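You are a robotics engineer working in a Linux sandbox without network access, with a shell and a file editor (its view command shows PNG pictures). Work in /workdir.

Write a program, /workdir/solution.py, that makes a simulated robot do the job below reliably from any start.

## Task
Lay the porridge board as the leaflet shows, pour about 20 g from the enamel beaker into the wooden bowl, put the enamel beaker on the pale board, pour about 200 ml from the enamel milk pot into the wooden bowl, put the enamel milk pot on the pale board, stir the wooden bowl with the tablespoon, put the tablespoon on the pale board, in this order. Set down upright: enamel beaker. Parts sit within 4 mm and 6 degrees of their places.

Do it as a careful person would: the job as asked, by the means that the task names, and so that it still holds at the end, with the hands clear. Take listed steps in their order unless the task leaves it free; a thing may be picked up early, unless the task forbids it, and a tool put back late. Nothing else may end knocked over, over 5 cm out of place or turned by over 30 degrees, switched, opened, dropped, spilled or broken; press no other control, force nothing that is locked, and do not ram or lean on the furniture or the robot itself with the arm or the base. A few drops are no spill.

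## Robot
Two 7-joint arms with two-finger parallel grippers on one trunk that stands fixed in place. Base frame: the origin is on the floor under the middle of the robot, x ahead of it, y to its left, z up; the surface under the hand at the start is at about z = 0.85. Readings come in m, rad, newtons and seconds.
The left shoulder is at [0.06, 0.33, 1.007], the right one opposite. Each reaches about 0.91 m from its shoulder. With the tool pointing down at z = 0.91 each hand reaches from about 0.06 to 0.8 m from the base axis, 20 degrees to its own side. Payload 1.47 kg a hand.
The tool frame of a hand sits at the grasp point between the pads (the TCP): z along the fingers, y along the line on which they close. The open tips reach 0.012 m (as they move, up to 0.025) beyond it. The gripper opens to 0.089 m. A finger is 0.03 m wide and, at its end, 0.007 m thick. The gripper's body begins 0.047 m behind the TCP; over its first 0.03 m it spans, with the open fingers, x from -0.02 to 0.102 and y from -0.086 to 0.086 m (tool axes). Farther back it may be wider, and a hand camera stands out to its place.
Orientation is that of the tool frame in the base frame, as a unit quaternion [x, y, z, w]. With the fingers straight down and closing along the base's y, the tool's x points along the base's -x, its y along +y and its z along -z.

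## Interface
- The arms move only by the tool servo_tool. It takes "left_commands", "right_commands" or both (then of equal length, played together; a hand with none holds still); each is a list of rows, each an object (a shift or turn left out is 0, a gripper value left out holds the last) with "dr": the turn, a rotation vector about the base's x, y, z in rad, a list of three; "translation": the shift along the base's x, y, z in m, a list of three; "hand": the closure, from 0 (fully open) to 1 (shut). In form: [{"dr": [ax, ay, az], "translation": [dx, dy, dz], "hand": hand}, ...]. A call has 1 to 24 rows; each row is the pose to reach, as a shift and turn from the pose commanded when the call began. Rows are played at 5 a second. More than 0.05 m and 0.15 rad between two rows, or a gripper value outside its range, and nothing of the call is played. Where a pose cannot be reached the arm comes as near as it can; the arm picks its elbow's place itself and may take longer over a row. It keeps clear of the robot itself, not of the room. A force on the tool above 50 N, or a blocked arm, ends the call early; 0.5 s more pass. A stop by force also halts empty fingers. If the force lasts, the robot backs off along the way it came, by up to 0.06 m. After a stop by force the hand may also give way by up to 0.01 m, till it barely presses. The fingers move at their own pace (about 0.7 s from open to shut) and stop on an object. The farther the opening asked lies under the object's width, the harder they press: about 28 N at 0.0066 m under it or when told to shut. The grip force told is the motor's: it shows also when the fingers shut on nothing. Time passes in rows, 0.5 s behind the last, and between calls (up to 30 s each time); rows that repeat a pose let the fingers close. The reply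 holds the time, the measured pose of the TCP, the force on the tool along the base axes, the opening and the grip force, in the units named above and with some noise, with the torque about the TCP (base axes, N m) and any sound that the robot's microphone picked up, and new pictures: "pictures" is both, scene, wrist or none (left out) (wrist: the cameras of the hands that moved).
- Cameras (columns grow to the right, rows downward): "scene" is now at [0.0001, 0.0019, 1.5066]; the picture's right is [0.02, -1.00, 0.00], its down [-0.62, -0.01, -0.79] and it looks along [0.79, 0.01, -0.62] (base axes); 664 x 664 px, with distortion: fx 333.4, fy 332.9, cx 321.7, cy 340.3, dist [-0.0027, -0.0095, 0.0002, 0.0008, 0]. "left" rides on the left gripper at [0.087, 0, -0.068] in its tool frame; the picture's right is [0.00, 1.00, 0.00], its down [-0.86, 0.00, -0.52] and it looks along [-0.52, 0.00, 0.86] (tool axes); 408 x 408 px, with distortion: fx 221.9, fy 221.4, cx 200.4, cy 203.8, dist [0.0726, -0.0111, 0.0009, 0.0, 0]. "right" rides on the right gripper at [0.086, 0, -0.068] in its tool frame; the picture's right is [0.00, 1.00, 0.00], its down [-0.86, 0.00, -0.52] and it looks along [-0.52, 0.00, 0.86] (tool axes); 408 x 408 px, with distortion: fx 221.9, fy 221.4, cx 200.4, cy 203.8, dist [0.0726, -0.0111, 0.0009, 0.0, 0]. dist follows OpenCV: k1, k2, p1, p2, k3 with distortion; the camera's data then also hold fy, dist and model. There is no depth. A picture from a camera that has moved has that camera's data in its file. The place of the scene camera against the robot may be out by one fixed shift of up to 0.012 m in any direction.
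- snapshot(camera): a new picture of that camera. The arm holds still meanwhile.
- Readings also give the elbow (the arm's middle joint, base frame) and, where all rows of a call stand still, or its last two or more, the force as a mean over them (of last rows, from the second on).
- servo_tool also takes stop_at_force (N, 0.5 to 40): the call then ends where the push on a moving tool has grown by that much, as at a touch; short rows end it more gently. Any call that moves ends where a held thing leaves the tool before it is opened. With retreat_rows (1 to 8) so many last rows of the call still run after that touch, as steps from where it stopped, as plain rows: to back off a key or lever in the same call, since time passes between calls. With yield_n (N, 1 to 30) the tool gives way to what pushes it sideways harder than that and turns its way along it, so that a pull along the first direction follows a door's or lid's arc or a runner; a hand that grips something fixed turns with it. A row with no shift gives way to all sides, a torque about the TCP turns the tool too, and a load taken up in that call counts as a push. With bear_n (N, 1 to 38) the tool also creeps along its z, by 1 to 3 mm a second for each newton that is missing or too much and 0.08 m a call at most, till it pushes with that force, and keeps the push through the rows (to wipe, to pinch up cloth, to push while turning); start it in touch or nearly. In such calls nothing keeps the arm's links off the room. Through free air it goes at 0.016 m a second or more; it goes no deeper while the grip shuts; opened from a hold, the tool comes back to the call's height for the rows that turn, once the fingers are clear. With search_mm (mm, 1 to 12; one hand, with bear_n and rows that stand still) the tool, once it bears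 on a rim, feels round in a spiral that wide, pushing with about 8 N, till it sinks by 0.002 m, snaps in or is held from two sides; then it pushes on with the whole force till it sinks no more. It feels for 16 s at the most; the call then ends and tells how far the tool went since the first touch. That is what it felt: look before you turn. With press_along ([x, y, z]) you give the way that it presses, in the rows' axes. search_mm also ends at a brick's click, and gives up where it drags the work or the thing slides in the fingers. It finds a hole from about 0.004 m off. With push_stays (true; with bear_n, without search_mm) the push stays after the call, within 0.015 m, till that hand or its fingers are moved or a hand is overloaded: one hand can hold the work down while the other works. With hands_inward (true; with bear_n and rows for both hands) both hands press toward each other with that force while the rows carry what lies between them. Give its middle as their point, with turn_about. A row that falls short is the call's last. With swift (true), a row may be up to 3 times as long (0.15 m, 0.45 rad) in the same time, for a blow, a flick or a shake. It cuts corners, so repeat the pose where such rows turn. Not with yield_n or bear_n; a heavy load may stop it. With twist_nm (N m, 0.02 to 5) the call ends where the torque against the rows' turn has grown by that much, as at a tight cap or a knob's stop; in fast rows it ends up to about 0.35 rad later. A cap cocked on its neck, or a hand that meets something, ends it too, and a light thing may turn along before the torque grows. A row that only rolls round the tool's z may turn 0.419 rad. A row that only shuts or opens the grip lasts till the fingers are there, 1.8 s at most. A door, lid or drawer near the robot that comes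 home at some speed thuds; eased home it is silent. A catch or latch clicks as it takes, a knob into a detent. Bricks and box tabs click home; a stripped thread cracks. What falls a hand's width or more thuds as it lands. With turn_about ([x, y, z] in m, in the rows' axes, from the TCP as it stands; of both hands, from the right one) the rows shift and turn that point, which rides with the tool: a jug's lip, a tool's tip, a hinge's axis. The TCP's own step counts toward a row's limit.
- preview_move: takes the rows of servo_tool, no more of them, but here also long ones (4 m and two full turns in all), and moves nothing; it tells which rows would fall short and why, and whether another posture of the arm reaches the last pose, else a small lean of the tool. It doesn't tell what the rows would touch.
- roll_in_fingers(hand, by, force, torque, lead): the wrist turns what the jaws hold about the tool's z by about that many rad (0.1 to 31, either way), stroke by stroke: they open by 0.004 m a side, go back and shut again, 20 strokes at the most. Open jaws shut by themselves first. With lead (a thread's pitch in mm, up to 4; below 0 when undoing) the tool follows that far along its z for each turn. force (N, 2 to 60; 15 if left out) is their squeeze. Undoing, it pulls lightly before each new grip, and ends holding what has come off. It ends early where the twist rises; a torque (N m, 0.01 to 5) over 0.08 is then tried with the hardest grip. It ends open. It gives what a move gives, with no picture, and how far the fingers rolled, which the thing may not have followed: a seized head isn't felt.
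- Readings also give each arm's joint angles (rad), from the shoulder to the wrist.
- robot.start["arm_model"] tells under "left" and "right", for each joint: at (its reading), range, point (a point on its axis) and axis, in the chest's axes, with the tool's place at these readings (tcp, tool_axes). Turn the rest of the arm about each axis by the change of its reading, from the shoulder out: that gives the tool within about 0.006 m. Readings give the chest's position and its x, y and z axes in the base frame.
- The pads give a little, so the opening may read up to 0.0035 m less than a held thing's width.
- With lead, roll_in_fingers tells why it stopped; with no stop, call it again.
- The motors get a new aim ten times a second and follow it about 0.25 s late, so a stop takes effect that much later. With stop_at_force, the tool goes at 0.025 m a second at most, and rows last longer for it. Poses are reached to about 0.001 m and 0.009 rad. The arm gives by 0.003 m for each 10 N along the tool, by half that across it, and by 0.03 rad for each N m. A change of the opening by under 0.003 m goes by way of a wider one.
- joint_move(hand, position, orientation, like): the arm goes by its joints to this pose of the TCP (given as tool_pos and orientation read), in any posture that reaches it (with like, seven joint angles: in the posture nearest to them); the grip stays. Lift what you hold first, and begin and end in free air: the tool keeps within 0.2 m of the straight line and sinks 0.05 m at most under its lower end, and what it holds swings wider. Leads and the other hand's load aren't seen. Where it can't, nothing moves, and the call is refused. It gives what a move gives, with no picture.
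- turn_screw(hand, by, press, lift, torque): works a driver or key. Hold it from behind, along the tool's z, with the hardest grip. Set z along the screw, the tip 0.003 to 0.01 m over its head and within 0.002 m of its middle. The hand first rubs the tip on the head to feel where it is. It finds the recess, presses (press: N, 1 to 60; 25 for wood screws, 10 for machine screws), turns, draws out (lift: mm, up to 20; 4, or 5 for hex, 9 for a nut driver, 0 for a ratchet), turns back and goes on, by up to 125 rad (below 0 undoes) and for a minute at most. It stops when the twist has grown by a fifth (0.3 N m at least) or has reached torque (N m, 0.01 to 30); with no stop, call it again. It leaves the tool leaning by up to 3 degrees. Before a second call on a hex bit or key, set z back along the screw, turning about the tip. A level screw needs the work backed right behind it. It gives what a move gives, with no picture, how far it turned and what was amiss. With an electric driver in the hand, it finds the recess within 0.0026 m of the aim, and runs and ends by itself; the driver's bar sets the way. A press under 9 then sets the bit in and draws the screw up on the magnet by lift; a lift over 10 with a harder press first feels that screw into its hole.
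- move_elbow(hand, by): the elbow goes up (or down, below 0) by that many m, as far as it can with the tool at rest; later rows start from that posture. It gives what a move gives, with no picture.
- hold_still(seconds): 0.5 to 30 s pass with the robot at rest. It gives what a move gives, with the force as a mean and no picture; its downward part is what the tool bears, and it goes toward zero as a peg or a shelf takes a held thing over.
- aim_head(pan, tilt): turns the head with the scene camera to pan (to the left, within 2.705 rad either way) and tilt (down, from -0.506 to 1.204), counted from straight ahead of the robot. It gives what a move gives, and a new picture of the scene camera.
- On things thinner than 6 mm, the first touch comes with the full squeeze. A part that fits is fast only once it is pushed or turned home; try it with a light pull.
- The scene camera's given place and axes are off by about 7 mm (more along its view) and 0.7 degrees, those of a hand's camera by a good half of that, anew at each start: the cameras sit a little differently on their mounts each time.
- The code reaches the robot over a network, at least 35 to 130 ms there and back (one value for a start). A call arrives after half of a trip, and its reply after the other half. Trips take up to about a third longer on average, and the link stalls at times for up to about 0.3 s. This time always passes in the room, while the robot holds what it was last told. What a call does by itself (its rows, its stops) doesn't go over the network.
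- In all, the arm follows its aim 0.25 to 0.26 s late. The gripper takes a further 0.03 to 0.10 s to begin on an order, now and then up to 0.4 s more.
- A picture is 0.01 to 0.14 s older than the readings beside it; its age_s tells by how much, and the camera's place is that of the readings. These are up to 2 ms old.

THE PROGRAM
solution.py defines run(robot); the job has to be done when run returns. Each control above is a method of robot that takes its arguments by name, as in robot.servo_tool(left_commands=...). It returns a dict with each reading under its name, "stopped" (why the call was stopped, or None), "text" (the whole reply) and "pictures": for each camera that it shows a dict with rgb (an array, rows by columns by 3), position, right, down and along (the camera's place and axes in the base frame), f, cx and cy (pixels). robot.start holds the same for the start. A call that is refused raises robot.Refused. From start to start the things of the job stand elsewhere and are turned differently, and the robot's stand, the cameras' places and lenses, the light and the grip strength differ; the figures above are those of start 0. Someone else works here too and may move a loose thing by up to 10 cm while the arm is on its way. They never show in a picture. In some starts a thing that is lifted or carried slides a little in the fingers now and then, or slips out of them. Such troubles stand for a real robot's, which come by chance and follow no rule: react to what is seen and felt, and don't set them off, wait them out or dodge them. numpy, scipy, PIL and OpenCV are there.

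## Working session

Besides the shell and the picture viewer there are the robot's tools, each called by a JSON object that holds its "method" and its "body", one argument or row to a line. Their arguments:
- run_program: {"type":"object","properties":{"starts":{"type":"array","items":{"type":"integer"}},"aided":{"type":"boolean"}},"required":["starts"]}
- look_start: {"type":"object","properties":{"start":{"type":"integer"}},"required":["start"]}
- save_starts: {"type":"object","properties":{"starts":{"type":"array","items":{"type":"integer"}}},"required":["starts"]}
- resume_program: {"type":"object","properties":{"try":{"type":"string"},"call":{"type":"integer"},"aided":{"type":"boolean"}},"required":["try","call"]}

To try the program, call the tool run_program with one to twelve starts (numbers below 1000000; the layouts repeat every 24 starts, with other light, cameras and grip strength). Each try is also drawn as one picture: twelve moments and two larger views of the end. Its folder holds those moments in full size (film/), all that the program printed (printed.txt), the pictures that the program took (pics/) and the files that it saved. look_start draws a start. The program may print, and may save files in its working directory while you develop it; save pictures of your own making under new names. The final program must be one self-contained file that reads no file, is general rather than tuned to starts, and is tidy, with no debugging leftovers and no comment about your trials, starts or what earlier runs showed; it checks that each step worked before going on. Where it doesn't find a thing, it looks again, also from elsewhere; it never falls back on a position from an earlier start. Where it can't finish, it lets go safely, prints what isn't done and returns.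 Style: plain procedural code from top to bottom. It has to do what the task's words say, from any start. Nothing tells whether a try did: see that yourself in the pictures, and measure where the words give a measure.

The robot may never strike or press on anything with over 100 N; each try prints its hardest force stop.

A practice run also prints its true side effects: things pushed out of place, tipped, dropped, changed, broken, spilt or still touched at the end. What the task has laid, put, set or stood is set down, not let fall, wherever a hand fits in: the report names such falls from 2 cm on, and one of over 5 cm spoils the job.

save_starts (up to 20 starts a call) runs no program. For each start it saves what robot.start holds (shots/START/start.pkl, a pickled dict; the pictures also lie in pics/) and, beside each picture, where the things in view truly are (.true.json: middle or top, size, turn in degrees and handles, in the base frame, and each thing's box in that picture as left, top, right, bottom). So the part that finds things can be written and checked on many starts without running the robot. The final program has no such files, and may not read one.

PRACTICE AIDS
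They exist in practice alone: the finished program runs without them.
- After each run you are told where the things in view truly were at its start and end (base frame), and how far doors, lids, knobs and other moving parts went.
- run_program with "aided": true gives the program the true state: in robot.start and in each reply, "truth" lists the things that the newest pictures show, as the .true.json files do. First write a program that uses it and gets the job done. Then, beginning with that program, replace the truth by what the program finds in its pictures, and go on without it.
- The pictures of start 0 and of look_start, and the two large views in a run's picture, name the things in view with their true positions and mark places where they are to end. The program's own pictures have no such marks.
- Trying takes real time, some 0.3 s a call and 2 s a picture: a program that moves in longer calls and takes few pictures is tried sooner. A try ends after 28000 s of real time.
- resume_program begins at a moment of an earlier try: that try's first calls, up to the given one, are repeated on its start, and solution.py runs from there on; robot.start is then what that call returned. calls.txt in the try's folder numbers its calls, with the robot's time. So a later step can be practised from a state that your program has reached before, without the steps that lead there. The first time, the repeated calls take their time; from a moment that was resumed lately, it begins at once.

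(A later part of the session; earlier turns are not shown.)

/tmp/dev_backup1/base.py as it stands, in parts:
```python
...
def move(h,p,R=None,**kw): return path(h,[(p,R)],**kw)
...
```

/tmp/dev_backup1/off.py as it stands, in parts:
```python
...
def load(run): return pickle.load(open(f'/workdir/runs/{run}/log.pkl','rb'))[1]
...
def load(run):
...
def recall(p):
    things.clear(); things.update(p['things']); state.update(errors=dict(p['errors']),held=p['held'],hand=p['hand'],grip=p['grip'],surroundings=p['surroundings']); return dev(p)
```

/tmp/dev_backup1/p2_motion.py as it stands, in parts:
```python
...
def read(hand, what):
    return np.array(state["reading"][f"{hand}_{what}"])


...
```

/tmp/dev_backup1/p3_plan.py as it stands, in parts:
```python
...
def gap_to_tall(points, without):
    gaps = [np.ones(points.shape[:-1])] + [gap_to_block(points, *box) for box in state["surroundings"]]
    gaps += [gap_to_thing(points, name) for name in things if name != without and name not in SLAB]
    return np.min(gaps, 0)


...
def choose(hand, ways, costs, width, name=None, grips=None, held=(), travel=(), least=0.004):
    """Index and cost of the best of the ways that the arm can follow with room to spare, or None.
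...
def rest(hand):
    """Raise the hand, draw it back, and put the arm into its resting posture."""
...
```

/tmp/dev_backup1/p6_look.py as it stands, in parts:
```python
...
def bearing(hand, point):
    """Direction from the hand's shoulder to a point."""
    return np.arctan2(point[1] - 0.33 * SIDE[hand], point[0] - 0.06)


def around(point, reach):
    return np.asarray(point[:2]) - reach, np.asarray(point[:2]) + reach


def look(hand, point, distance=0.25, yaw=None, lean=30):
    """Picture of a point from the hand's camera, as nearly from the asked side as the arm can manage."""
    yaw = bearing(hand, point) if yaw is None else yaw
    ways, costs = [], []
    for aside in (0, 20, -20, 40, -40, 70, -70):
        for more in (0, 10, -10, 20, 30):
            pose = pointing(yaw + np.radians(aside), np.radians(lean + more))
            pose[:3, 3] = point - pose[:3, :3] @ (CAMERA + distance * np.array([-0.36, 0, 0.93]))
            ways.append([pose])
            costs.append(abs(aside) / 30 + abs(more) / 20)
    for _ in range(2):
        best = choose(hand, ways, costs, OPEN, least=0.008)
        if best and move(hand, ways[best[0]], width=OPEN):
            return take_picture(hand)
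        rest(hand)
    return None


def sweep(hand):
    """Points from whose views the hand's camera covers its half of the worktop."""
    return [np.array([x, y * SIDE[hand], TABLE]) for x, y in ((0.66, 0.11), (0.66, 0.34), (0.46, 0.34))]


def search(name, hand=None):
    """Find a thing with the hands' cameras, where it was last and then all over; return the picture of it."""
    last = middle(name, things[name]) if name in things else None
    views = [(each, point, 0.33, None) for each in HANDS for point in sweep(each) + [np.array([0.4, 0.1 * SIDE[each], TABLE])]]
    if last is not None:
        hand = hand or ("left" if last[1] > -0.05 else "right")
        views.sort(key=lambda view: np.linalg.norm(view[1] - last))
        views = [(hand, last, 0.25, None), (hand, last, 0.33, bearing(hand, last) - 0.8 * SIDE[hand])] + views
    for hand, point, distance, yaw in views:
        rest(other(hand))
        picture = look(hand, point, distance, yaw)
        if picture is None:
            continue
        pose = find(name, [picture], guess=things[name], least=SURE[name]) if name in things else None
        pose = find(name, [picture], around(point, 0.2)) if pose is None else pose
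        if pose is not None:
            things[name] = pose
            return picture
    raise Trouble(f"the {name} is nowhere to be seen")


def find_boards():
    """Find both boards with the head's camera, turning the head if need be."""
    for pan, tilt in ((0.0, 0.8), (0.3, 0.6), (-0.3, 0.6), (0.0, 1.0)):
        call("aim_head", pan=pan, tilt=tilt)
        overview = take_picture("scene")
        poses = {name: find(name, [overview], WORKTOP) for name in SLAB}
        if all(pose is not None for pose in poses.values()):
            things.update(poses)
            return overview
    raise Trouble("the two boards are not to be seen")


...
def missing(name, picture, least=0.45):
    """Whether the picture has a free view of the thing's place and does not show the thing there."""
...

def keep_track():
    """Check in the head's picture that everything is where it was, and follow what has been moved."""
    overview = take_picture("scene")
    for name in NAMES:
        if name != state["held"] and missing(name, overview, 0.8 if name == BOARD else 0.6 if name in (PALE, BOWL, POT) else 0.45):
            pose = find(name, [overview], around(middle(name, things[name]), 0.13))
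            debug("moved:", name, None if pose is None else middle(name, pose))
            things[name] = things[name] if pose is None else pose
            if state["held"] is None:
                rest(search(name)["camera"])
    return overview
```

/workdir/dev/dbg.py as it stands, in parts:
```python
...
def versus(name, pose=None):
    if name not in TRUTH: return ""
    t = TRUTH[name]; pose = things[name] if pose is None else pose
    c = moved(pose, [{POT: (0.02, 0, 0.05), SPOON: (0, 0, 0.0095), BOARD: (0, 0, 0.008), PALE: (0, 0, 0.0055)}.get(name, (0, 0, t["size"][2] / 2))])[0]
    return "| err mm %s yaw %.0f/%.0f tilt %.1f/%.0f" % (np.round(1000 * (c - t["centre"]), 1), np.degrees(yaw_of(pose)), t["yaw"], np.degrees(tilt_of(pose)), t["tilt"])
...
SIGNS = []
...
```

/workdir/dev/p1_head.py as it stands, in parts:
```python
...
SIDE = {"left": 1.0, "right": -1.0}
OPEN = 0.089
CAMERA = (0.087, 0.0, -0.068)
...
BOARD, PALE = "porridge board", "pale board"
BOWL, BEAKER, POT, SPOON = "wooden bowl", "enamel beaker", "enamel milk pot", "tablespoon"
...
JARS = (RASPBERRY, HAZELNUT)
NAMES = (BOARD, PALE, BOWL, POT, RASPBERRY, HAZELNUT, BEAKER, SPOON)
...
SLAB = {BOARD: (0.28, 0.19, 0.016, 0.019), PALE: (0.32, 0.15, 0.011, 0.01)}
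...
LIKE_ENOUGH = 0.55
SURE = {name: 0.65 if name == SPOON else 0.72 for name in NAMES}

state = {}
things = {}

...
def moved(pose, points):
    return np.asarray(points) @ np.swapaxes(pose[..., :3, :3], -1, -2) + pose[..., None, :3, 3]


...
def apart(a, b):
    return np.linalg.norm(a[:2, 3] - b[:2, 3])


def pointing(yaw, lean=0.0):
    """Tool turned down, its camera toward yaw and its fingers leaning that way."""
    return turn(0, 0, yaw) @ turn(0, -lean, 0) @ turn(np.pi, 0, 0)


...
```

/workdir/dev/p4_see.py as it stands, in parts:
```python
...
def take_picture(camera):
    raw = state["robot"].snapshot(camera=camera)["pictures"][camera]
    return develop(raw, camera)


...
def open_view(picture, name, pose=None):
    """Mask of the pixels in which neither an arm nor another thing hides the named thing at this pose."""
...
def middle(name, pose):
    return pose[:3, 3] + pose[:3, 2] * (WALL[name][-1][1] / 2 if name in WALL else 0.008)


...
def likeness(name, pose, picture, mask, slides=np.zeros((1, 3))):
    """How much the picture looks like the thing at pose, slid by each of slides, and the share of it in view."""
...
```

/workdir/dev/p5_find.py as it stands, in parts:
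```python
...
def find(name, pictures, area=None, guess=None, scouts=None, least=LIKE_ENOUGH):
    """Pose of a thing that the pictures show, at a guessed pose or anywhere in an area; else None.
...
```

```bash
cd /workdir; python3 - <<'E'
s=open('dev/p6_look.py').read()
a=s.index('def look('); b=s.index('def sweep(')
s=s[:a]+'''def look(hand, point, distance=0.25, yaw=None, lean=30, name=None):
    """Picture of a point from the hand's camera, as nearly from the asked side as the arm can manage.

    With a name, views in which other things would hide that thing are avoided.
    """
    yaw = bearing(hand, point) if yaw is None else yaw
    ways, costs = [], []
    for aside in (0, 20, -20, 40, -40, 70, -70):
        for more in (0, 10, -10, 20, -20, 30):
            pose = pointing(yaw + np.radians(aside), np.radians(lean + more))
            sight = pose[:3, :3] @ (-0.36, 0, 0.93)
            pose[:3, 3] = point - pose[:3, :3] @ CAMERA - distance * sight
            hidden = name and gap_to_tall(point - np.outer(np.arange(0.02, distance, 0.01), sight), name).min() < 0.01
            ways.append([pose])
            costs.append(abs(aside) / 30 + abs(more) / 20 + 2 * bool(hidden))
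    for _ in range(2):
        best = choose(hand, ways, costs, OPEN, least=0.008)
        if best and move(hand, ways[best[0]], width=OPEN):
            return take_picture(hand)
        rest(hand)
    return None


'''+s[b:]
s=s.replace('picture = look(hand, point, distance, yaw)\n        if picture is None','picture = look(hand, point, distance, yaw, name=name)\n        if picture is None')
s=s.replace('''def find_boards(''','''def locate(name, hand=None):
    """Find a thing and measure its pose from three sides; return the pictures."""
    for _ in range(3):
        pictures = [search(name, hand)]
        hand, point = pictures[0]["camera"], middle(name, things[name])
        for aside in (-0.7, 0.6):
            yaw = bearing(hand, point) + aside * SIDE[hand]
            pictures.append(look(hand, point, 0.22 if name in JARS else 0.25, yaw, 62 if name in JARS else 45, name))
        pictures = [picture for picture in pictures if picture]
        pose = find(name, pictures, guess=things[name])
        if pose is not None:
            things[name] = pose
            if not missing(name, pictures[-1], 0.55):
                break
    debug("located", name, versus(name))
    return pictures


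def find_boards(''')
a=s.index('def keep_track(')
s=s[:a]+'''def keep_track():
    """Check in the head's picture that everything is where it was, and follow what has been moved."""
    overview = take_picture("scene")
    for name in NAMES:
        if name != state["held"] and missing(name, overview, LIKE_STILL[name]):
            pose = find(name, [overview], around(middle(name, things[name]), 0.13), least=SURE[name])
            debug("moved:", name, None if pose is None else middle(name, pose))
            if pose is not None and apart(pose, things[name]) > 0.006:
                things[name] = pose
            if state["held"] is None:
                rest(locate(name)[0]["camera"])
'''
open('dev/p6_look.py','w').write(s)

s=open('dev/p1_head.py').read()
s=s.replace('''SURE = {name: 0.65 if name == SPOON else 0.72 for name in NAMES}
''','''SURE = {name: 0.65 if name == SPOON else 0.72 for name in NAMES}
# Likeness in the head's picture under which a thing may have left its place.
LIKE_STILL = {name: 0.4 if name in (BEAKER, SPOON) else 0.8 if name == BOARD else 0.6 for name in NAMES}
''')
open('dev/p1_head.py','w').write(s)
E
cat > /tmp/k1.py <<'E'
exec(open('/workdir/dev/off.py').read())
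def debug(*a): pass
for run in eval(sys.argv[1]):
    P=load(run); print(run)
    for i,p in enumerate(P):
        if i and p['cam']=='scene':
            q=recall(p); line=''
            for n in NAMES:
                if n==p['held']: line+=' |    held   '; continue
                m=open_view(q,n,things[n]); s,sh=likeness(n,things[n],q,m); sg=' '.join('%.2f'%(np.where(f,m_,0.4).mean()) for m_,f,w in SIGNS)
                t=[t for t in p['truth'] if t['name']==n and 'centre' in t and n not in SLAB]
                off=t and np.linalg.norm((moved(things[n],[(0.02 if n==POT else 0,0,0.02)])[0]-t[0]['centre'])[:2])>0.006
                line+=' | %.2f %.2f%s%s'%(s[0],sh[0],'!' if missing(n,q,LIKE_STILL[n]) else ' ','*' if off else ' ')
                if n==BEAKER: last=sg
            print('%3d'%i,line,last)
E
python3 /tmp/k1.py "('014_start0','014_start1','014_start23')"
```

```text
014_start0
 13  | 0.99 1.00   | 0.81 0.71   | 0.91 1.00   | 0.88 1.00   | 0.93 1.00   | 0.89 1.00   | 0.84 1.00   | 0.78 1.00   0.79 0.91 0.86 0.99 0.81
 19  | 0.98 1.00   | 0.63 0.37   |    held    | 0.87 1.00   | 0.42 0.00   | 0.88 1.00   | 0.79 1.00   | 0.77 1.00   0.74 0.90 0.86 0.99 0.73
 23  | 0.90 0.84   | 0.79 0.68   | 0.92 1.00   | 0.87 1.00   | 0.94 1.00   | 0.89 1.00   | 0.81 1.00   | 0.76 1.00   0.77 0.90 0.86 0.99 0.75
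 27  | 0.89 0.84   | 0.51 0.16   |    held    | 0.88 1.00   | 0.42 0.00   | 0.82 0.80   | 0.80 1.00   | 0.76 1.00   0.76 0.90 0.86 0.99 0.75
 31  | 0.90 0.84   | 0.82 0.73   | 0.92 1.00   | 0.88 1.00   | 0.94 1.00   | 0.89 1.00   | 0.85 1.00   | 0.77 1.00   0.79 0.90 0.86 1.00 0.82
 35  | 0.88 0.82   | 0.53 0.19   |    held    | 0.87 1.00   | 0.42 0.00   | 0.82 0.84   | 0.80 1.00   | 0.77 1.00   0.76 0.90 0.86 1.00 0.73
 39  | 0.89 0.83   | 0.82 0.72   | 0.95 1.00   | 0.88 1.00   | 0.93 1.00   | 0.90 1.00   | 0.76 1.00   | 0.78 1.00   0.77 0.89 0.85 1.00 0.67
 43  | 0.88 0.82   | 0.52 0.17   |    held    | 0.87 1.00   | 0.42 0.00   | 0.81 0.81   | 0.80 1.00   | 0.77 1.00   0.77 0.90 0.86 1.00 0.73
 47  | 0.89 0.84   | 0.82 0.72   | 0.93 1.00   | 0.88 1.00   | 0.93 1.00   | 0.89 1.00   | 0.81 1.00   | 0.78 1.00   0.77 0.89 0.85 0.99 0.76
 51  | 0.89 0.84   | 0.78 0.64   | 0.94 1.00   | 0.87 1.00   |    held    | 0.89 1.00   | 0.76 1.00   | 0.76 1.00   0.77 0.92 0.86 0.99 0.66
 55  | 0.77 0.65   | 0.87 0.83   | 0.94 1.00   | 0.88 1.00   | 0.95 1.00   | 0.90 1.00   | 0.79 1.00   | 0.77 1.00   0.78 0.90 0.86 1.00 0.71
 59  | 0.77 0.65   | 0.64 0.38   | 0.95 1.00   | 0.87 1.00   | 0.95 1.00   |    held    | 0.80 1.00   | 0.75 1.00   0.83 0.96 0.92 0.99 0.69
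 63  | 0.67 0.49   | 0.89 0.91   | 0.93 1.00   | 0.88 1.00   | 0.83 0.81   | 0.98 1.00   | 0.82 1.00   | 0.77 1.00   0.77 0.90 0.86 1.00 0.77
 67  | 0.57 0.29   | 0.44 0.02   | 0.44 0.06   | 0.72 0.71   | 0.44 0.04   | 0.94 0.94   |    held    | 0.75 1.00   0.77 0.90 0.86 1.00 0.77
 69  | 0.56 0.25   | 0.42 0.00   | 0.42 0.00   | 0.75 0.75   | 0.42 0.00   | 0.81 0.71   |    held    | 0.77 1.00   0.77 0.90 0.86 1.00 0.77
 72  | 0.67 0.49   | 0.87 0.82   | 0.95 1.00   | 0.88 1.00   | 0.83 0.81   | 0.98 1.00   | 0.60 1.00   | 0.77 1.00   0.80 0.90 0.83 0.45 0.48
 76  | 0.56 0.26   | 0.42 0.00   | 0.42 0.00   |    held    | 0.42 0.00   | 0.82 0.72   | 0.35 0.20   | 0.49 0.34   0.34 0.31 0.32 0.40 0.30
 78  | 0.61 0.36   | 0.42 0.00   | 0.45 0.11   |    held    | 0.49 0.17   | 0.60 0.77   | 0.42 0.00   | 0.78 1.00   0.40 0.40 0.40 0.40 0.40
 81  | 0.67 0.49   | 0.77 0.65   | 0.92 1.00   | 0.76 1.00   | 0.83 0.81   | 0.99 1.00   | 0.57 1.00   | 0.80 1.00   0.80 0.89 0.82 0.38 0.43
 85  | 0.67 0.49   | 0.76 0.64   | 0.92 1.00   | 0.74 1.00   | 0.84 0.81   | 0.98 1.00   | 0.56 1.00   |    held    0.82 0.89 0.82 0.36 0.42
 87  | 0.67 0.49   | 0.76 0.64   | 0.91 1.00   | 0.76 1.00   | 0.84 0.81   | 0.98 1.00   | 0.60 1.00   | 0.82 1.00   0.82 0.89 0.80 0.39 0.48
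014_start1
 13  | 0.97 1.00   | 0.76 0.65   | 0.88 1.00   | 0.86 1.00   | 0.94 1.00   | 0.86 1.00   | 0.79 1.00   | 0.77 0.98   0.81 0.87 0.83 0.96 0.71
 17  | 0.97 1.00   | 0.73 0.60   |    held    | 0.86 1.00   | 0.93 0.98   | 0.85 1.00   | 0.77 1.00   | 0.78 0.98   0.80 0.89 0.83 0.96 0.68
 21  | 0.89 0.85   | 0.83 0.77   | 0.91 1.00   | 0.87 1.00   | 0.94 1.00   | 0.84 0.95   | 0.81 1.00   | 0.77 0.98   0.80 0.86 0.82 0.98 0.75
 25  | 0.89 0.85   | 0.83 0.75   | 0.91 1.00   | 0.86 1.00   |    held    | 0.83 0.95   | 0.79 1.00   | 0.78 0.98   0.80 0.86 0.80 0.96 0.73
 29  | 0.76 0.66   | 0.88 0.89   | 0.89 1.00   | 0.86 1.00   | 0.92 1.00   | 0.80 0.95   | 0.80 1.00   | 0.77 0.98   0.80 0.87 0.81 0.95 0.74
 33  | 0.77 0.66   | 0.61 0.32   | 0.89 1.00   | 0.85 1.00   | 0.93 1.00   |    held    | 0.67 1.00   | 0.78 0.98   0.73 0.96 0.88 0.93 0.51
 37  | 0.66 0.49   | 0.93 0.97   | 0.90 1.00   | 0.86 1.00   | 0.80 0.82   | 0.75 1.00 * | 0.82 1.00   | 0.77 0.98   0.83 0.86 0.83 0.94 0.77
 41  | 0.61 0.38   | 0.93 0.97   | 0.87 0.95   | 0.42 0.00   | 0.42 0.00   |    held    | 0.58 0.59   | 0.42 0.00   0.60 0.75 0.71 0.44 0.54
 45  | 0.66 0.48   | 0.93 0.97   | 0.88 1.00   | 0.86 1.00   | 0.81 0.82   | 0.81 1.00   | 0.80 1.00   | 0.78 0.98   0.83 0.86 0.80 0.96 0.73
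 49  | 0.62 0.38   | 0.93 0.97   | 0.87 0.94   | 0.42 0.00   | 0.42 0.00   |    held    | 0.61 0.60   | 0.42 0.00   0.60 0.75 0.70 0.44 0.60
 53  | 0.66 0.49   | 0.93 0.97   | 0.89 1.00   | 0.86 1.00   | 0.79 0.82   | 0.90 1.00   | 0.82 1.00   | 0.77 0.98   0.83 0.87 0.83 0.94 0.77
 57  | 0.62 0.38   | 0.93 0.97   | 0.89 0.93   | 0.42 0.00   | 0.42 0.00   |    held    | 0.60 0.59   | 0.42 0.00   0.61 0.71 0.70 0.44 0.57
 61  | 0.67 0.51   | 0.93 0.97   | 0.90 1.00   | 0.86 1.00   | 0.78 0.80   | 0.78 1.00   | 0.81 1.00   | 0.77 0.98   0.83 0.85 0.80 0.94 0.76
 65  | 0.60 0.34   | 0.42 0.00   | 0.57 0.39   | 0.73 0.74   | 0.56 0.32   | 0.78 1.00   |    held    | 0.75 0.98   0.83 0.85 0.80 0.94 0.76
 67  | 0.43 0.01   | 0.50 0.20   | 0.42 0.00   | 0.72 0.60   | 0.42 0.00   | 0.42 0.00   |    held    | 0.77 0.98   0.83 0.85 0.80 0.94 0.76
 70  | 0.67 0.51   | 0.91 0.88   | 0.89 1.00   | 0.86 1.00   | 0.78 0.81   | 0.78 1.00   | 0.71 1.00   | 0.77 0.98   0.87 0.94 0.87 0.54 0.61
 74  | 0.58 0.33   | 0.44 0.02   | 0.50 0.20   |    held    | 0.47 0.15   | 0.77 1.00   | 0.26 0.45   | 0.55 0.27   0.33 0.24 0.24 0.40 0.16
 76  | 0.58 0.33   | 0.44 0.02   | 0.50 0.20   |    held    | 0.48 0.15   | 0.78 1.00   | 0.26 0.45   | 0.55 0.27   0.33 0.24 0.24 0.40 0.16
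 78  | 0.64 0.43   | 0.91 0.88   | 0.90 1.00   | 0.46 1.00!* | 0.80 0.81   | 0.79 1.00   | 0.77 1.00   | 0.78 1.00   0.86 0.94 0.88 0.54 0.73
 83  | 0.53 0.19   | 0.52 0.19   | 0.42 0.00   |    held    | 0.78 0.77   | 0.71 0.85   | 0.42 0.00   | 0.79 1.00   0.40 0.40 0.40 0.40 0.40
 85  | 0.44 0.02   | 0.67 0.46   | 0.42 0.00   |    held    | 0.42 0.00   | 0.42 0.00   | 0.71 1.00   | 0.78 1.00   0.87 0.93 0.86 0.46 0.64
 88  | 0.67 0.51   | 0.78 0.65   | 0.86 1.00   | 0.79 1.00   | 0.81 0.82   | 0.79 1.00   | 0.69 1.00   | 0.79 1.00   0.88 0.93 0.87 0.37 0.62
 92  | 0.66 0.49   | 0.78 0.65   | 0.88 1.00   | 0.79 1.00   | 0.81 0.81   | 0.78 1.00   | 0.69 1.00   |    held    0.87 0.93 0.87 0.36 0.64
 94  | 0.67 0.50   | 0.78 0.65   | 0.89 1.00   | 0.78 1.00   | 0.81 0.81   | 0.78 1.00   | 0.69 1.00   | 0.85 1.00   0.87 0.93 0.86 0.37 0.63
 98  | 0.42 0.00   | 0.41 0.19   | 0.42 0.00   | 0.70 0.80   | 0.42 0.00   | 0.42 0.00   | 0.38 0.97!  |    held    0.39 0.43 0.40 1.00 0.24
100  | 0.67 0.51   | 0.78 0.65   | 0.88 1.00   | 0.79 1.00   | 0.79 0.80   | 0.79 1.00   | 0.68 1.00   | 0.81 1.00   0.88 0.94 0.88 0.36 0.62
104  | 0.42 0.00   | 0.41 0.21   | 0.42 0.00   | 0.71 0.88   | 0.42 0.00   | 0.42 0.00   | 0.39 1.00!  |    held    0.39 0.47 0.38 0.99 0.26
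106  | 0.68 0.51   | 0.73 0.56   | 0.75 0.85   | 0.43 0.01   | 0.81 0.80   | 0.79 1.00   | 0.61 0.64   |    held    0.69 0.77 0.74 0.47 0.54
014_start23
 13  | 0.96 1.00   | 0.86 0.85   | 0.84 1.00   | 0.77 1.00   | 0.91 1.00   | 0.87 1.00   | 0.72 0.90   | 0.67 0.97   0.77 0.92 0.93 0.82 0.60
 17  | 0.97 1.00   | 0.86 0.85   |    held    | 0.78 1.00   | 0.91 1.00   | 0.88 1.00   | 0.71 0.90   | 0.66 0.97   0.77 0.92 0.93 0.82 0.59
 21  | 0.84 0.86   | 0.82 0.75   | 0.81 1.00   | 0.78 1.00   | 0.91 1.00   | 0.88 1.00   | 0.75 0.90   | 0.67 0.97   0.76 0.92 0.91 0.81 0.66
 25  | 0.86 0.86   | 0.77 0.67   | 0.84 1.00   | 0.77 1.00   |    held    | 0.88 1.00   | 0.80 0.90   | 0.69 0.97   0.76 0.91 0.92 0.82 0.76
 29  | 0.69 0.64   | 0.85 0.79   | 0.81 1.00   | 0.79 1.00   | 0.87 1.00   | 0.88 1.00   | 0.74 0.90   | 0.67 0.97   0.76 0.92 0.91 0.80 0.65
 33  | 0.71 0.64   | 0.79 0.67   | 0.83 1.00   | 0.76 1.00   | 0.90 1.00   |    held    | 0.79 0.90   | 0.69 0.97   0.76 0.93 0.93 0.81 0.75
 35  | 0.69 0.64   | 0.86 0.80   | 0.81 1.00   | 0.79 1.00   | 0.88 1.00   | 0.89 1.00   | 0.76 0.90   | 0.67 0.97   0.76 0.92 0.91 0.80 0.68
 39  | 0.71 0.64   | 0.81 0.71   | 0.82 1.00   | 0.76 1.00   | 0.90 1.00   |    held    | 0.80 0.90   | 0.70 0.97   0.75 0.93 0.93 0.81 0.76
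 43  | 0.64 0.48   | 0.89 0.90   | 0.81 1.00   | 0.77 1.00   | 0.77 0.79   | 0.97 1.00   | 0.74 0.90   | 0.66 0.97   0.76 0.91 0.91 0.80 0.66
 47  | 0.63 0.47   | 0.89 0.90   | 0.81 1.00   | 0.70 0.86   | 0.77 0.79   | 0.97 1.00   |    held    | 0.67 0.92   0.76 0.91 0.91 0.80 0.66
 49  | 0.62 0.47   | 0.89 0.90   | 0.82 1.00   | 0.77 1.00   | 0.78 0.79   | 0.97 1.00   | 0.93 1.00   | 0.66 0.97   0.79 0.98 0.93 0.99 0.99
 53  | 0.64 0.48   | 0.89 0.90   | 0.83 1.00   | 0.78 1.00   | 0.79 0.81   | 0.97 1.00   |    held    | 0.67 0.97   0.79 0.98 0.93 0.99 0.99
 55  | 0.62 0.47   | 0.61 0.34   | 0.75 0.85   | 0.77 1.00   | 0.77 0.79   | 0.97 1.00   |    held    | 0.69 0.97   0.79 0.98 0.93 0.99 0.99
 58  | 0.63 0.48   | 0.86 0.81   | 0.82 1.00   | 0.78 1.00   | 0.77 0.81   | 0.97 1.00   | 0.53 1.00   | 0.66 0.97   0.85 0.86 0.80 0.47 0.34
 62  | 0.62 0.47   | 0.86 0.81   | 0.83 1.00   |    held    | 0.76 0.79   | 0.97 1.00   | 0.52 1.00   | 0.43 0.43   0.84 0.86 0.80 0.45 0.33
 64  | 0.64 0.47   | 0.86 0.81   | 0.83 1.00   | 0.74 1.00   | 0.82 0.81   | 0.97 1.00   | 0.53 1.00   | 0.81 1.00   0.85 0.87 0.80 0.46 0.35
 68  | 0.61 0.40   | 0.62 0.36   | 0.80 0.97   |    held    | 0.80 0.77   | 0.97 1.00   | 0.51 1.00   | 0.83 1.00   0.86 0.89 0.83 0.46 0.32
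 70  | 0.62 0.44   | 0.67 0.49   | 0.62 0.78   |    held    | 0.81 0.79   | 0.97 1.00   | 0.42 0.00   | 0.80 1.00   0.40 0.40 0.40 0.40 0.40
 73  | 0.60 0.45   | 0.72 0.61   | 0.53 1.00!* | 0.75 1.00   | 0.80 0.79   | 0.97 1.00   | 0.51 0.98   | 0.81 1.00   0.80 0.88 0.83 0.38 0.34
 78  | 0.64 0.47   | 0.71 0.54   | 0.74 1.00   | 0.74 0.93   | 0.82 0.81   | 0.97 1.00   | 0.55 0.99   |    held    0.82 0.88 0.83 0.38 0.40
 80  | 0.64 0.47   | 0.71 0.54   | 0.72 1.00   | 0.72 0.93   | 0.82 0.81   | 0.97 1.00   | 0.53 1.00   | 0.83 0.99   0.85 0.85 0.81 0.38 0.37
 84  | 0.64 0.47   | 0.71 0.54   | 0.71 1.00   | 0.74 0.93   | 0.81 0.79   | 0.97 1.00   | 0.58 0.99   |    held    0.82 0.89 0.85 0.38 0.45
 86  | 0.63 0.47   | 0.51 0.15   | 0.64 0.87   | 0.48 0.13   | 0.81 0.79   | 0.97 1.00   | 0.42 0.00   |    held    0.40 0.40 0.40 0.40 0.40
```

```bash
cd /workdir; ls; ls dev runs; wc -l dev/*.py; cat dev/build.sh
```

```text
__pycache__
dev
pics
runs
shots
solution.py
start0
dev:
base.py
build.sh
data.py
dbg.py
e1.py
e2.py
e3.py
e4.py
e5.py
e6.py
e7.py
e8.py
mock.py
off.py
p1_head.py
p2_motion.py
p3_plan.py
p4_see.py
p5_find.py
p6_look.py
p7_handle.py
p8_steps.py
sheet.py
vis.py
x_nopour.py

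runs:
003_start0
004_start0
005_start0
006_start0
007_start0
008_start0
009_start0
010_start0
011_start0
012_start0
013_start1
013_start16
013_start5
013_start8
014_start0
014_start1
014_start23
014_start5
    84 dev/base.py
    15 dev/data.py
    64 dev/dbg.py
    34 dev/e1.py
    30 dev/e2.py
    46 dev/e3.py
    82 dev/e4.py
    18 dev/e5.py
    30 dev/e6.py
    31 dev/e7.py
    27 dev/e8.py
    63 dev/mock.py
    55 dev/off.py
   128 dev/p1_head.py
   101 dev/p2_motion.py
   181 dev/p3_plan.py
   374 dev/p4_see.py
   155 dev/p5_find.py
   151 dev/p6_look.py
   274 dev/p7_handle.py
   175 dev/p8_steps.py
    16 dev/sheet.py
    92 dev/vis.py
     7 dev/x_nopour.py
  2233 total
#!/bin/bash
# build.sh [extra files]: development build
cd /workdir/dev; cat p1_head.py p2_motion.py p3_plan.py p4_see.py p5_find.py p6_look.py p7_handle.py p8_steps.py dbg.py "$@" > ../solution.py; python3 -m py_compile ../solution.py && echo built
```

```bash
cd /workdir/dev; cat p1_head.py p2_motion.py
```

```text
"""Lay the porridge board, pour from the beaker and the milk pot, stir, and clear the tools away."""
import cv2
import numpy as np
from scipy.spatial.transform import Rotation

TABLE = 0.85
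UP = np.array([0.0, 0.0, 1.0])
HANDS = ("left", "right")
SIDE = {"left": 1.0, "right": -1.0}
OPEN = 0.089
CAMERA = (0.087, 0.0, -0.068)
GRAM = 0.00981
# Joint angles with the elbow up and the hand high beside the work, out of the head camera's view.
RESTING = np.array([-0.45, -0.9, 0.0, 2.2, 0.0, 1.5, -0.45])

BOARD, PALE = "porridge board", "pale board"
BOWL, BEAKER, POT, SPOON = "wooden bowl", "enamel beaker", "enamel milk pot", "tablespoon"
RASPBERRY, HAZELNUT = "raspberry jar", "hazelnut jar"
JARS = (RASPBERRY, HAZELNUT)
NAMES = (BOARD, PALE, BOWL, POT, RASPBERRY, HAZELNUT, BEAKER, SPOON)

# Length, width, thickness and corner radius of the two boards.
SLAB = {BOARD: (0.28, 0.19, 0.016, 0.019), PALE: (0.32, 0.15, 0.011, 0.01)}
# The leaflet's parts in their order, each with the middle of its recess in the board's frame.
RECESS = {BOWL: (-0.04, 0.0, 0.007), RASPBERRY: (0.092, 0.042, 0.007), HAZELNUT: (0.092, -0.042, 0.007)}
# Outer wall of each round thing as (radius, height), from the foot to the top.
JAR_WALL = ((0.022, 0.0), (0.024, 0.003), (0.024, 0.034), (0.0225, 0.052))
WALL = {
    BOWL: ((0.038, 0.0), (0.051, 0.01), (0.063, 0.025), (0.0717, 0.04), (0.076, 0.055), (0.0757, 0.063)),
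    BEAKER: ((0.0228, 0.0), (0.027, 0.08), (0.0283, 0.0845)),
    POT: ((0.046, 0.0), (0.051, 0.006), (0.052, 0.094), (0.055, 0.0985)),
    RASPBERRY: JAR_WALL,
    HAZELNUT: JAR_WALL,
}

WORKTOP = ((0.22, -0.55), (0.84, 0.55))
# Likeness in the pictures from which a thing may be there, and from which it surely is.
LIKE_ENOUGH = 0.55
SURE = {name: 0.65 if name == SPOON else 0.72 for name in NAMES}
# Likeness in the head's picture under which a thing may have left its place.
LIKE_STILL = {name: 0.4 if name in (BEAKER, SPOON) else 0.8 if name == BOARD else 0.6 for name in NAMES}

state = {}
things = {}


class Trouble(Exception):
    """A step cannot be finished."""


class Slipped(Trouble):
    """A held thing is lost or cannot go on; it may be taken afresh."""


# ---------------------------------------------------------------- geometry


def shift(x, y=None, z=None):
    """Pose of a pure shift, from a vector or from three numbers."""
    pose = np.eye(4)
    pose[:3, 3] = x if y is None else (x, y, z)
    return pose


def turn(x, y=None, z=None):
    """Pose of a pure turn, from a rotation vector or from its three parts."""
    pose = np.eye(4)
    pose[:3, :3] = cv2.Rodrigues(np.array(x if y is None else (x, y, z), float))[0]
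    return pose


def turn_between(a, b):
    """Rotation vectors, in the base frame, that take poses a to poses b."""
    matrix = b[..., :3, :3] @ np.swapaxes(a[..., :3, :3], -1, -2)
    return Rotation.from_matrix(matrix.reshape(-1, 3, 3)).as_rotvec().reshape(matrix.shape[:-1])


def moved(pose, points):
    return np.asarray(points) @ np.swapaxes(pose[..., :3, :3], -1, -2) + pose[..., None, :3, 3]


def standing(x, y, z, yaw=0.0):
    return shift(x, y, z) @ turn(0, 0, yaw)


def yaw_of(pose):
    return np.arctan2(pose[1, 0], pose[0, 0])


def tilt_of(pose):
    return np.arccos(np.clip(pose[2, 2], -1, 1))


def apart(a, b):
    return np.linalg.norm(a[:2, 3] - b[:2, 3])


def pointing(yaw, lean=0.0):
    """Tool turned down, its camera toward yaw and its fingers leaning that way."""
    return turn(0, 0, yaw) @ turn(0, -lean, 0) @ turn(np.pi, 0, 0)


def degrees(*values):
    return np.radians(np.hstack(values))


def ring(radius, z, count=48):
    angle = np.arange(count) * 2 * np.pi / count
    return np.c_[radius * np.cos(angle), radius * np.sin(angle), np.full(count, z)]


def between(ways, step, swing):
    """Poses along each way (ways: n x waypoints x 4 x 4), without its first, and the leg of each."""
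    poses, legs = [], []
    for leg in range(ways.shape[1] - 1):
        a, b = ways[:, leg], ways[:, leg + 1]
        line, twist = b[:, :3, 3] - a[:, :3, 3], turn_between(a, b)
        length = max(np.linalg.norm(line, axis=1).max() / step, np.linalg.norm(twist, axis=1).max() / swing)
        count = max(1, int(np.ceil(length)))
        for part in np.arange(1, count + 1) / count:
            pose = a.copy()
            pose[:, :3, :3] = Rotation.from_rotvec(twist * part).as_matrix() @ a[:, :3, :3]
            pose[:, :3, 3] += line * part
            poses.append(pose)
            legs.append(leg)
    return np.stack(poses, 1), np.array(legs)


# ---------------------------------------------------------------- readings and moves


def call(control, **arguments):
    state["reading"] = getattr(state["robot"], control)(**arguments)
    return state["reading"]


def read(hand, what):
    return np.array(state["reading"][f"{hand}_{what}"])


def other(hand):
    return HANDS[hand == "left"]


def tool(hand):
    pose = shift(read(hand, "tool_pos"))
    pose[:3, :3] = Rotation.from_quat(read(hand, "orientation")).as_matrix()
    return pose


def closure(width):
    return float(np.clip(1 - width / OPEN, 0, 1))


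def move(hand, way, step=0.04, swing=0.13, width=None, **options):
    """Lead the tool through the poses of way; tell whether it came to the last one."""
    poses = between(np.array([[tool(hand), *way]]), step, swing)[0][0]
    for first in range(0, len(poses), 24):
        begin = tool(hand)
        part = poses[first:first + 24]
        rows = [{"translation": (p[:3, 3] - begin[:3, 3]).tolist(), "dr": turn_between(begin, p).tolist()} for p in part]
        if width is not None:
            rows[0]["hand"] = closure(width)
        reply = call("servo_tool", **{f"{hand}_commands": rows}, **options)
        end = tool(hand)
        off = np.linalg.norm(end[:3, 3] - part[-1, :3, 3]) + 0.1 * np.linalg.norm(turn_between(end, part[-1]))
        if reply["stopped"] or off > 0.009:
            debug("move ended", hand, reply["stopped"], off, read(hand, "joint angles"))
            return False
    return True


def set_fingers(hand, width):
    call("servo_tool", **{f"{hand}_commands": [{"hand": closure(width)}] * 2})
    return float(read(hand, "width"))


def weigh(hand, seconds):
    """Grams that hang on the tool, as a mean over so many seconds."""
    count = int(np.ceil(seconds / 30))
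    forces = [call("hold_still", seconds=seconds / count)[f"{hand}_mean force"][2] for _ in range(count)]
    return -float(np.mean(forces)) / GRAM


# ---------------------------------------------------------------- arm model


def chain(hand, joints):
    """Tool poses, and a point on and the direction of each joint's axis, for n x 7 joint angles."""
    model = state["arms"][hand]
    link = np.tile(state["chest"], (len(joints), 1, 1))
    points, axes = [], []
    for index in range(7):
        point, axis = np.array(model["point"][index]), np.array(model["axis"][index])
        axis /= np.linalg.norm(axis)
        points.append(link[:, :3, :3] @ point + link[:, :3, 3])
        axes.append(link[:, :3, :3] @ axis)
        cross = np.cross(np.eye(3), axis)
        angle = (joints[:, index] - model["at"][index])[:, None, None]
        joint = np.tile(np.eye(4), (len(joints), 1, 1))
        joint[:, :3, :3] += np.sin(angle) * cross + (1 - np.cos(angle)) * (cross @ cross)
        joint[:, :3, 3] = point - joint[:, :3, :3] @ point
        link = link @ joint
    end = shift(model["tcp"])
    end[:3, :3] = np.transpose(model["tool_axes"])
    return link @ end, np.stack(points, 1), np.stack(axes, 1)


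def follow(hand, joints, poses):
    """Joint angles, misses and joint places as the arm follows n x k poses with the least joint motion."""
    low, high = np.transpose(state["arms"][hand]["range"])
    joints = np.tile(joints, (len(poses), 1))
    trail, misses, places = [], [], []
    for goal in np.swapaxes(poses, 0, 1):
        for attempt in range(4):
            pose, points, axes = chain(hand, joints)
            twist = 0.5 * np.cross(pose[:, :3, :3], goal[:, :3, :3], axis=1).sum(2)
            error = np.c_[goal[:, :3, 3] - pose[:, :3, 3], 0.3 * twist]
            if attempt < 3:
                lever = np.concatenate([np.cross(axes, pose[:, None, :3, 3] - points), 0.3 * axes], 2)
                normal = np.swapaxes(lever, 1, 2) @ lever + 1e-4 * np.eye(6)
                change = (lever @ np.linalg.solve(normal, error[..., None]))[..., 0]
                joints = np.clip(joints + np.clip(change, -0.3, 0.3), low, high)
        trail.append(joints)
        misses.append(np.linalg.norm(error, axis=1))
        places.append(points)
    return np.stack(trail, 1), np.stack(misses, 1), np.stack(places, 1)
```

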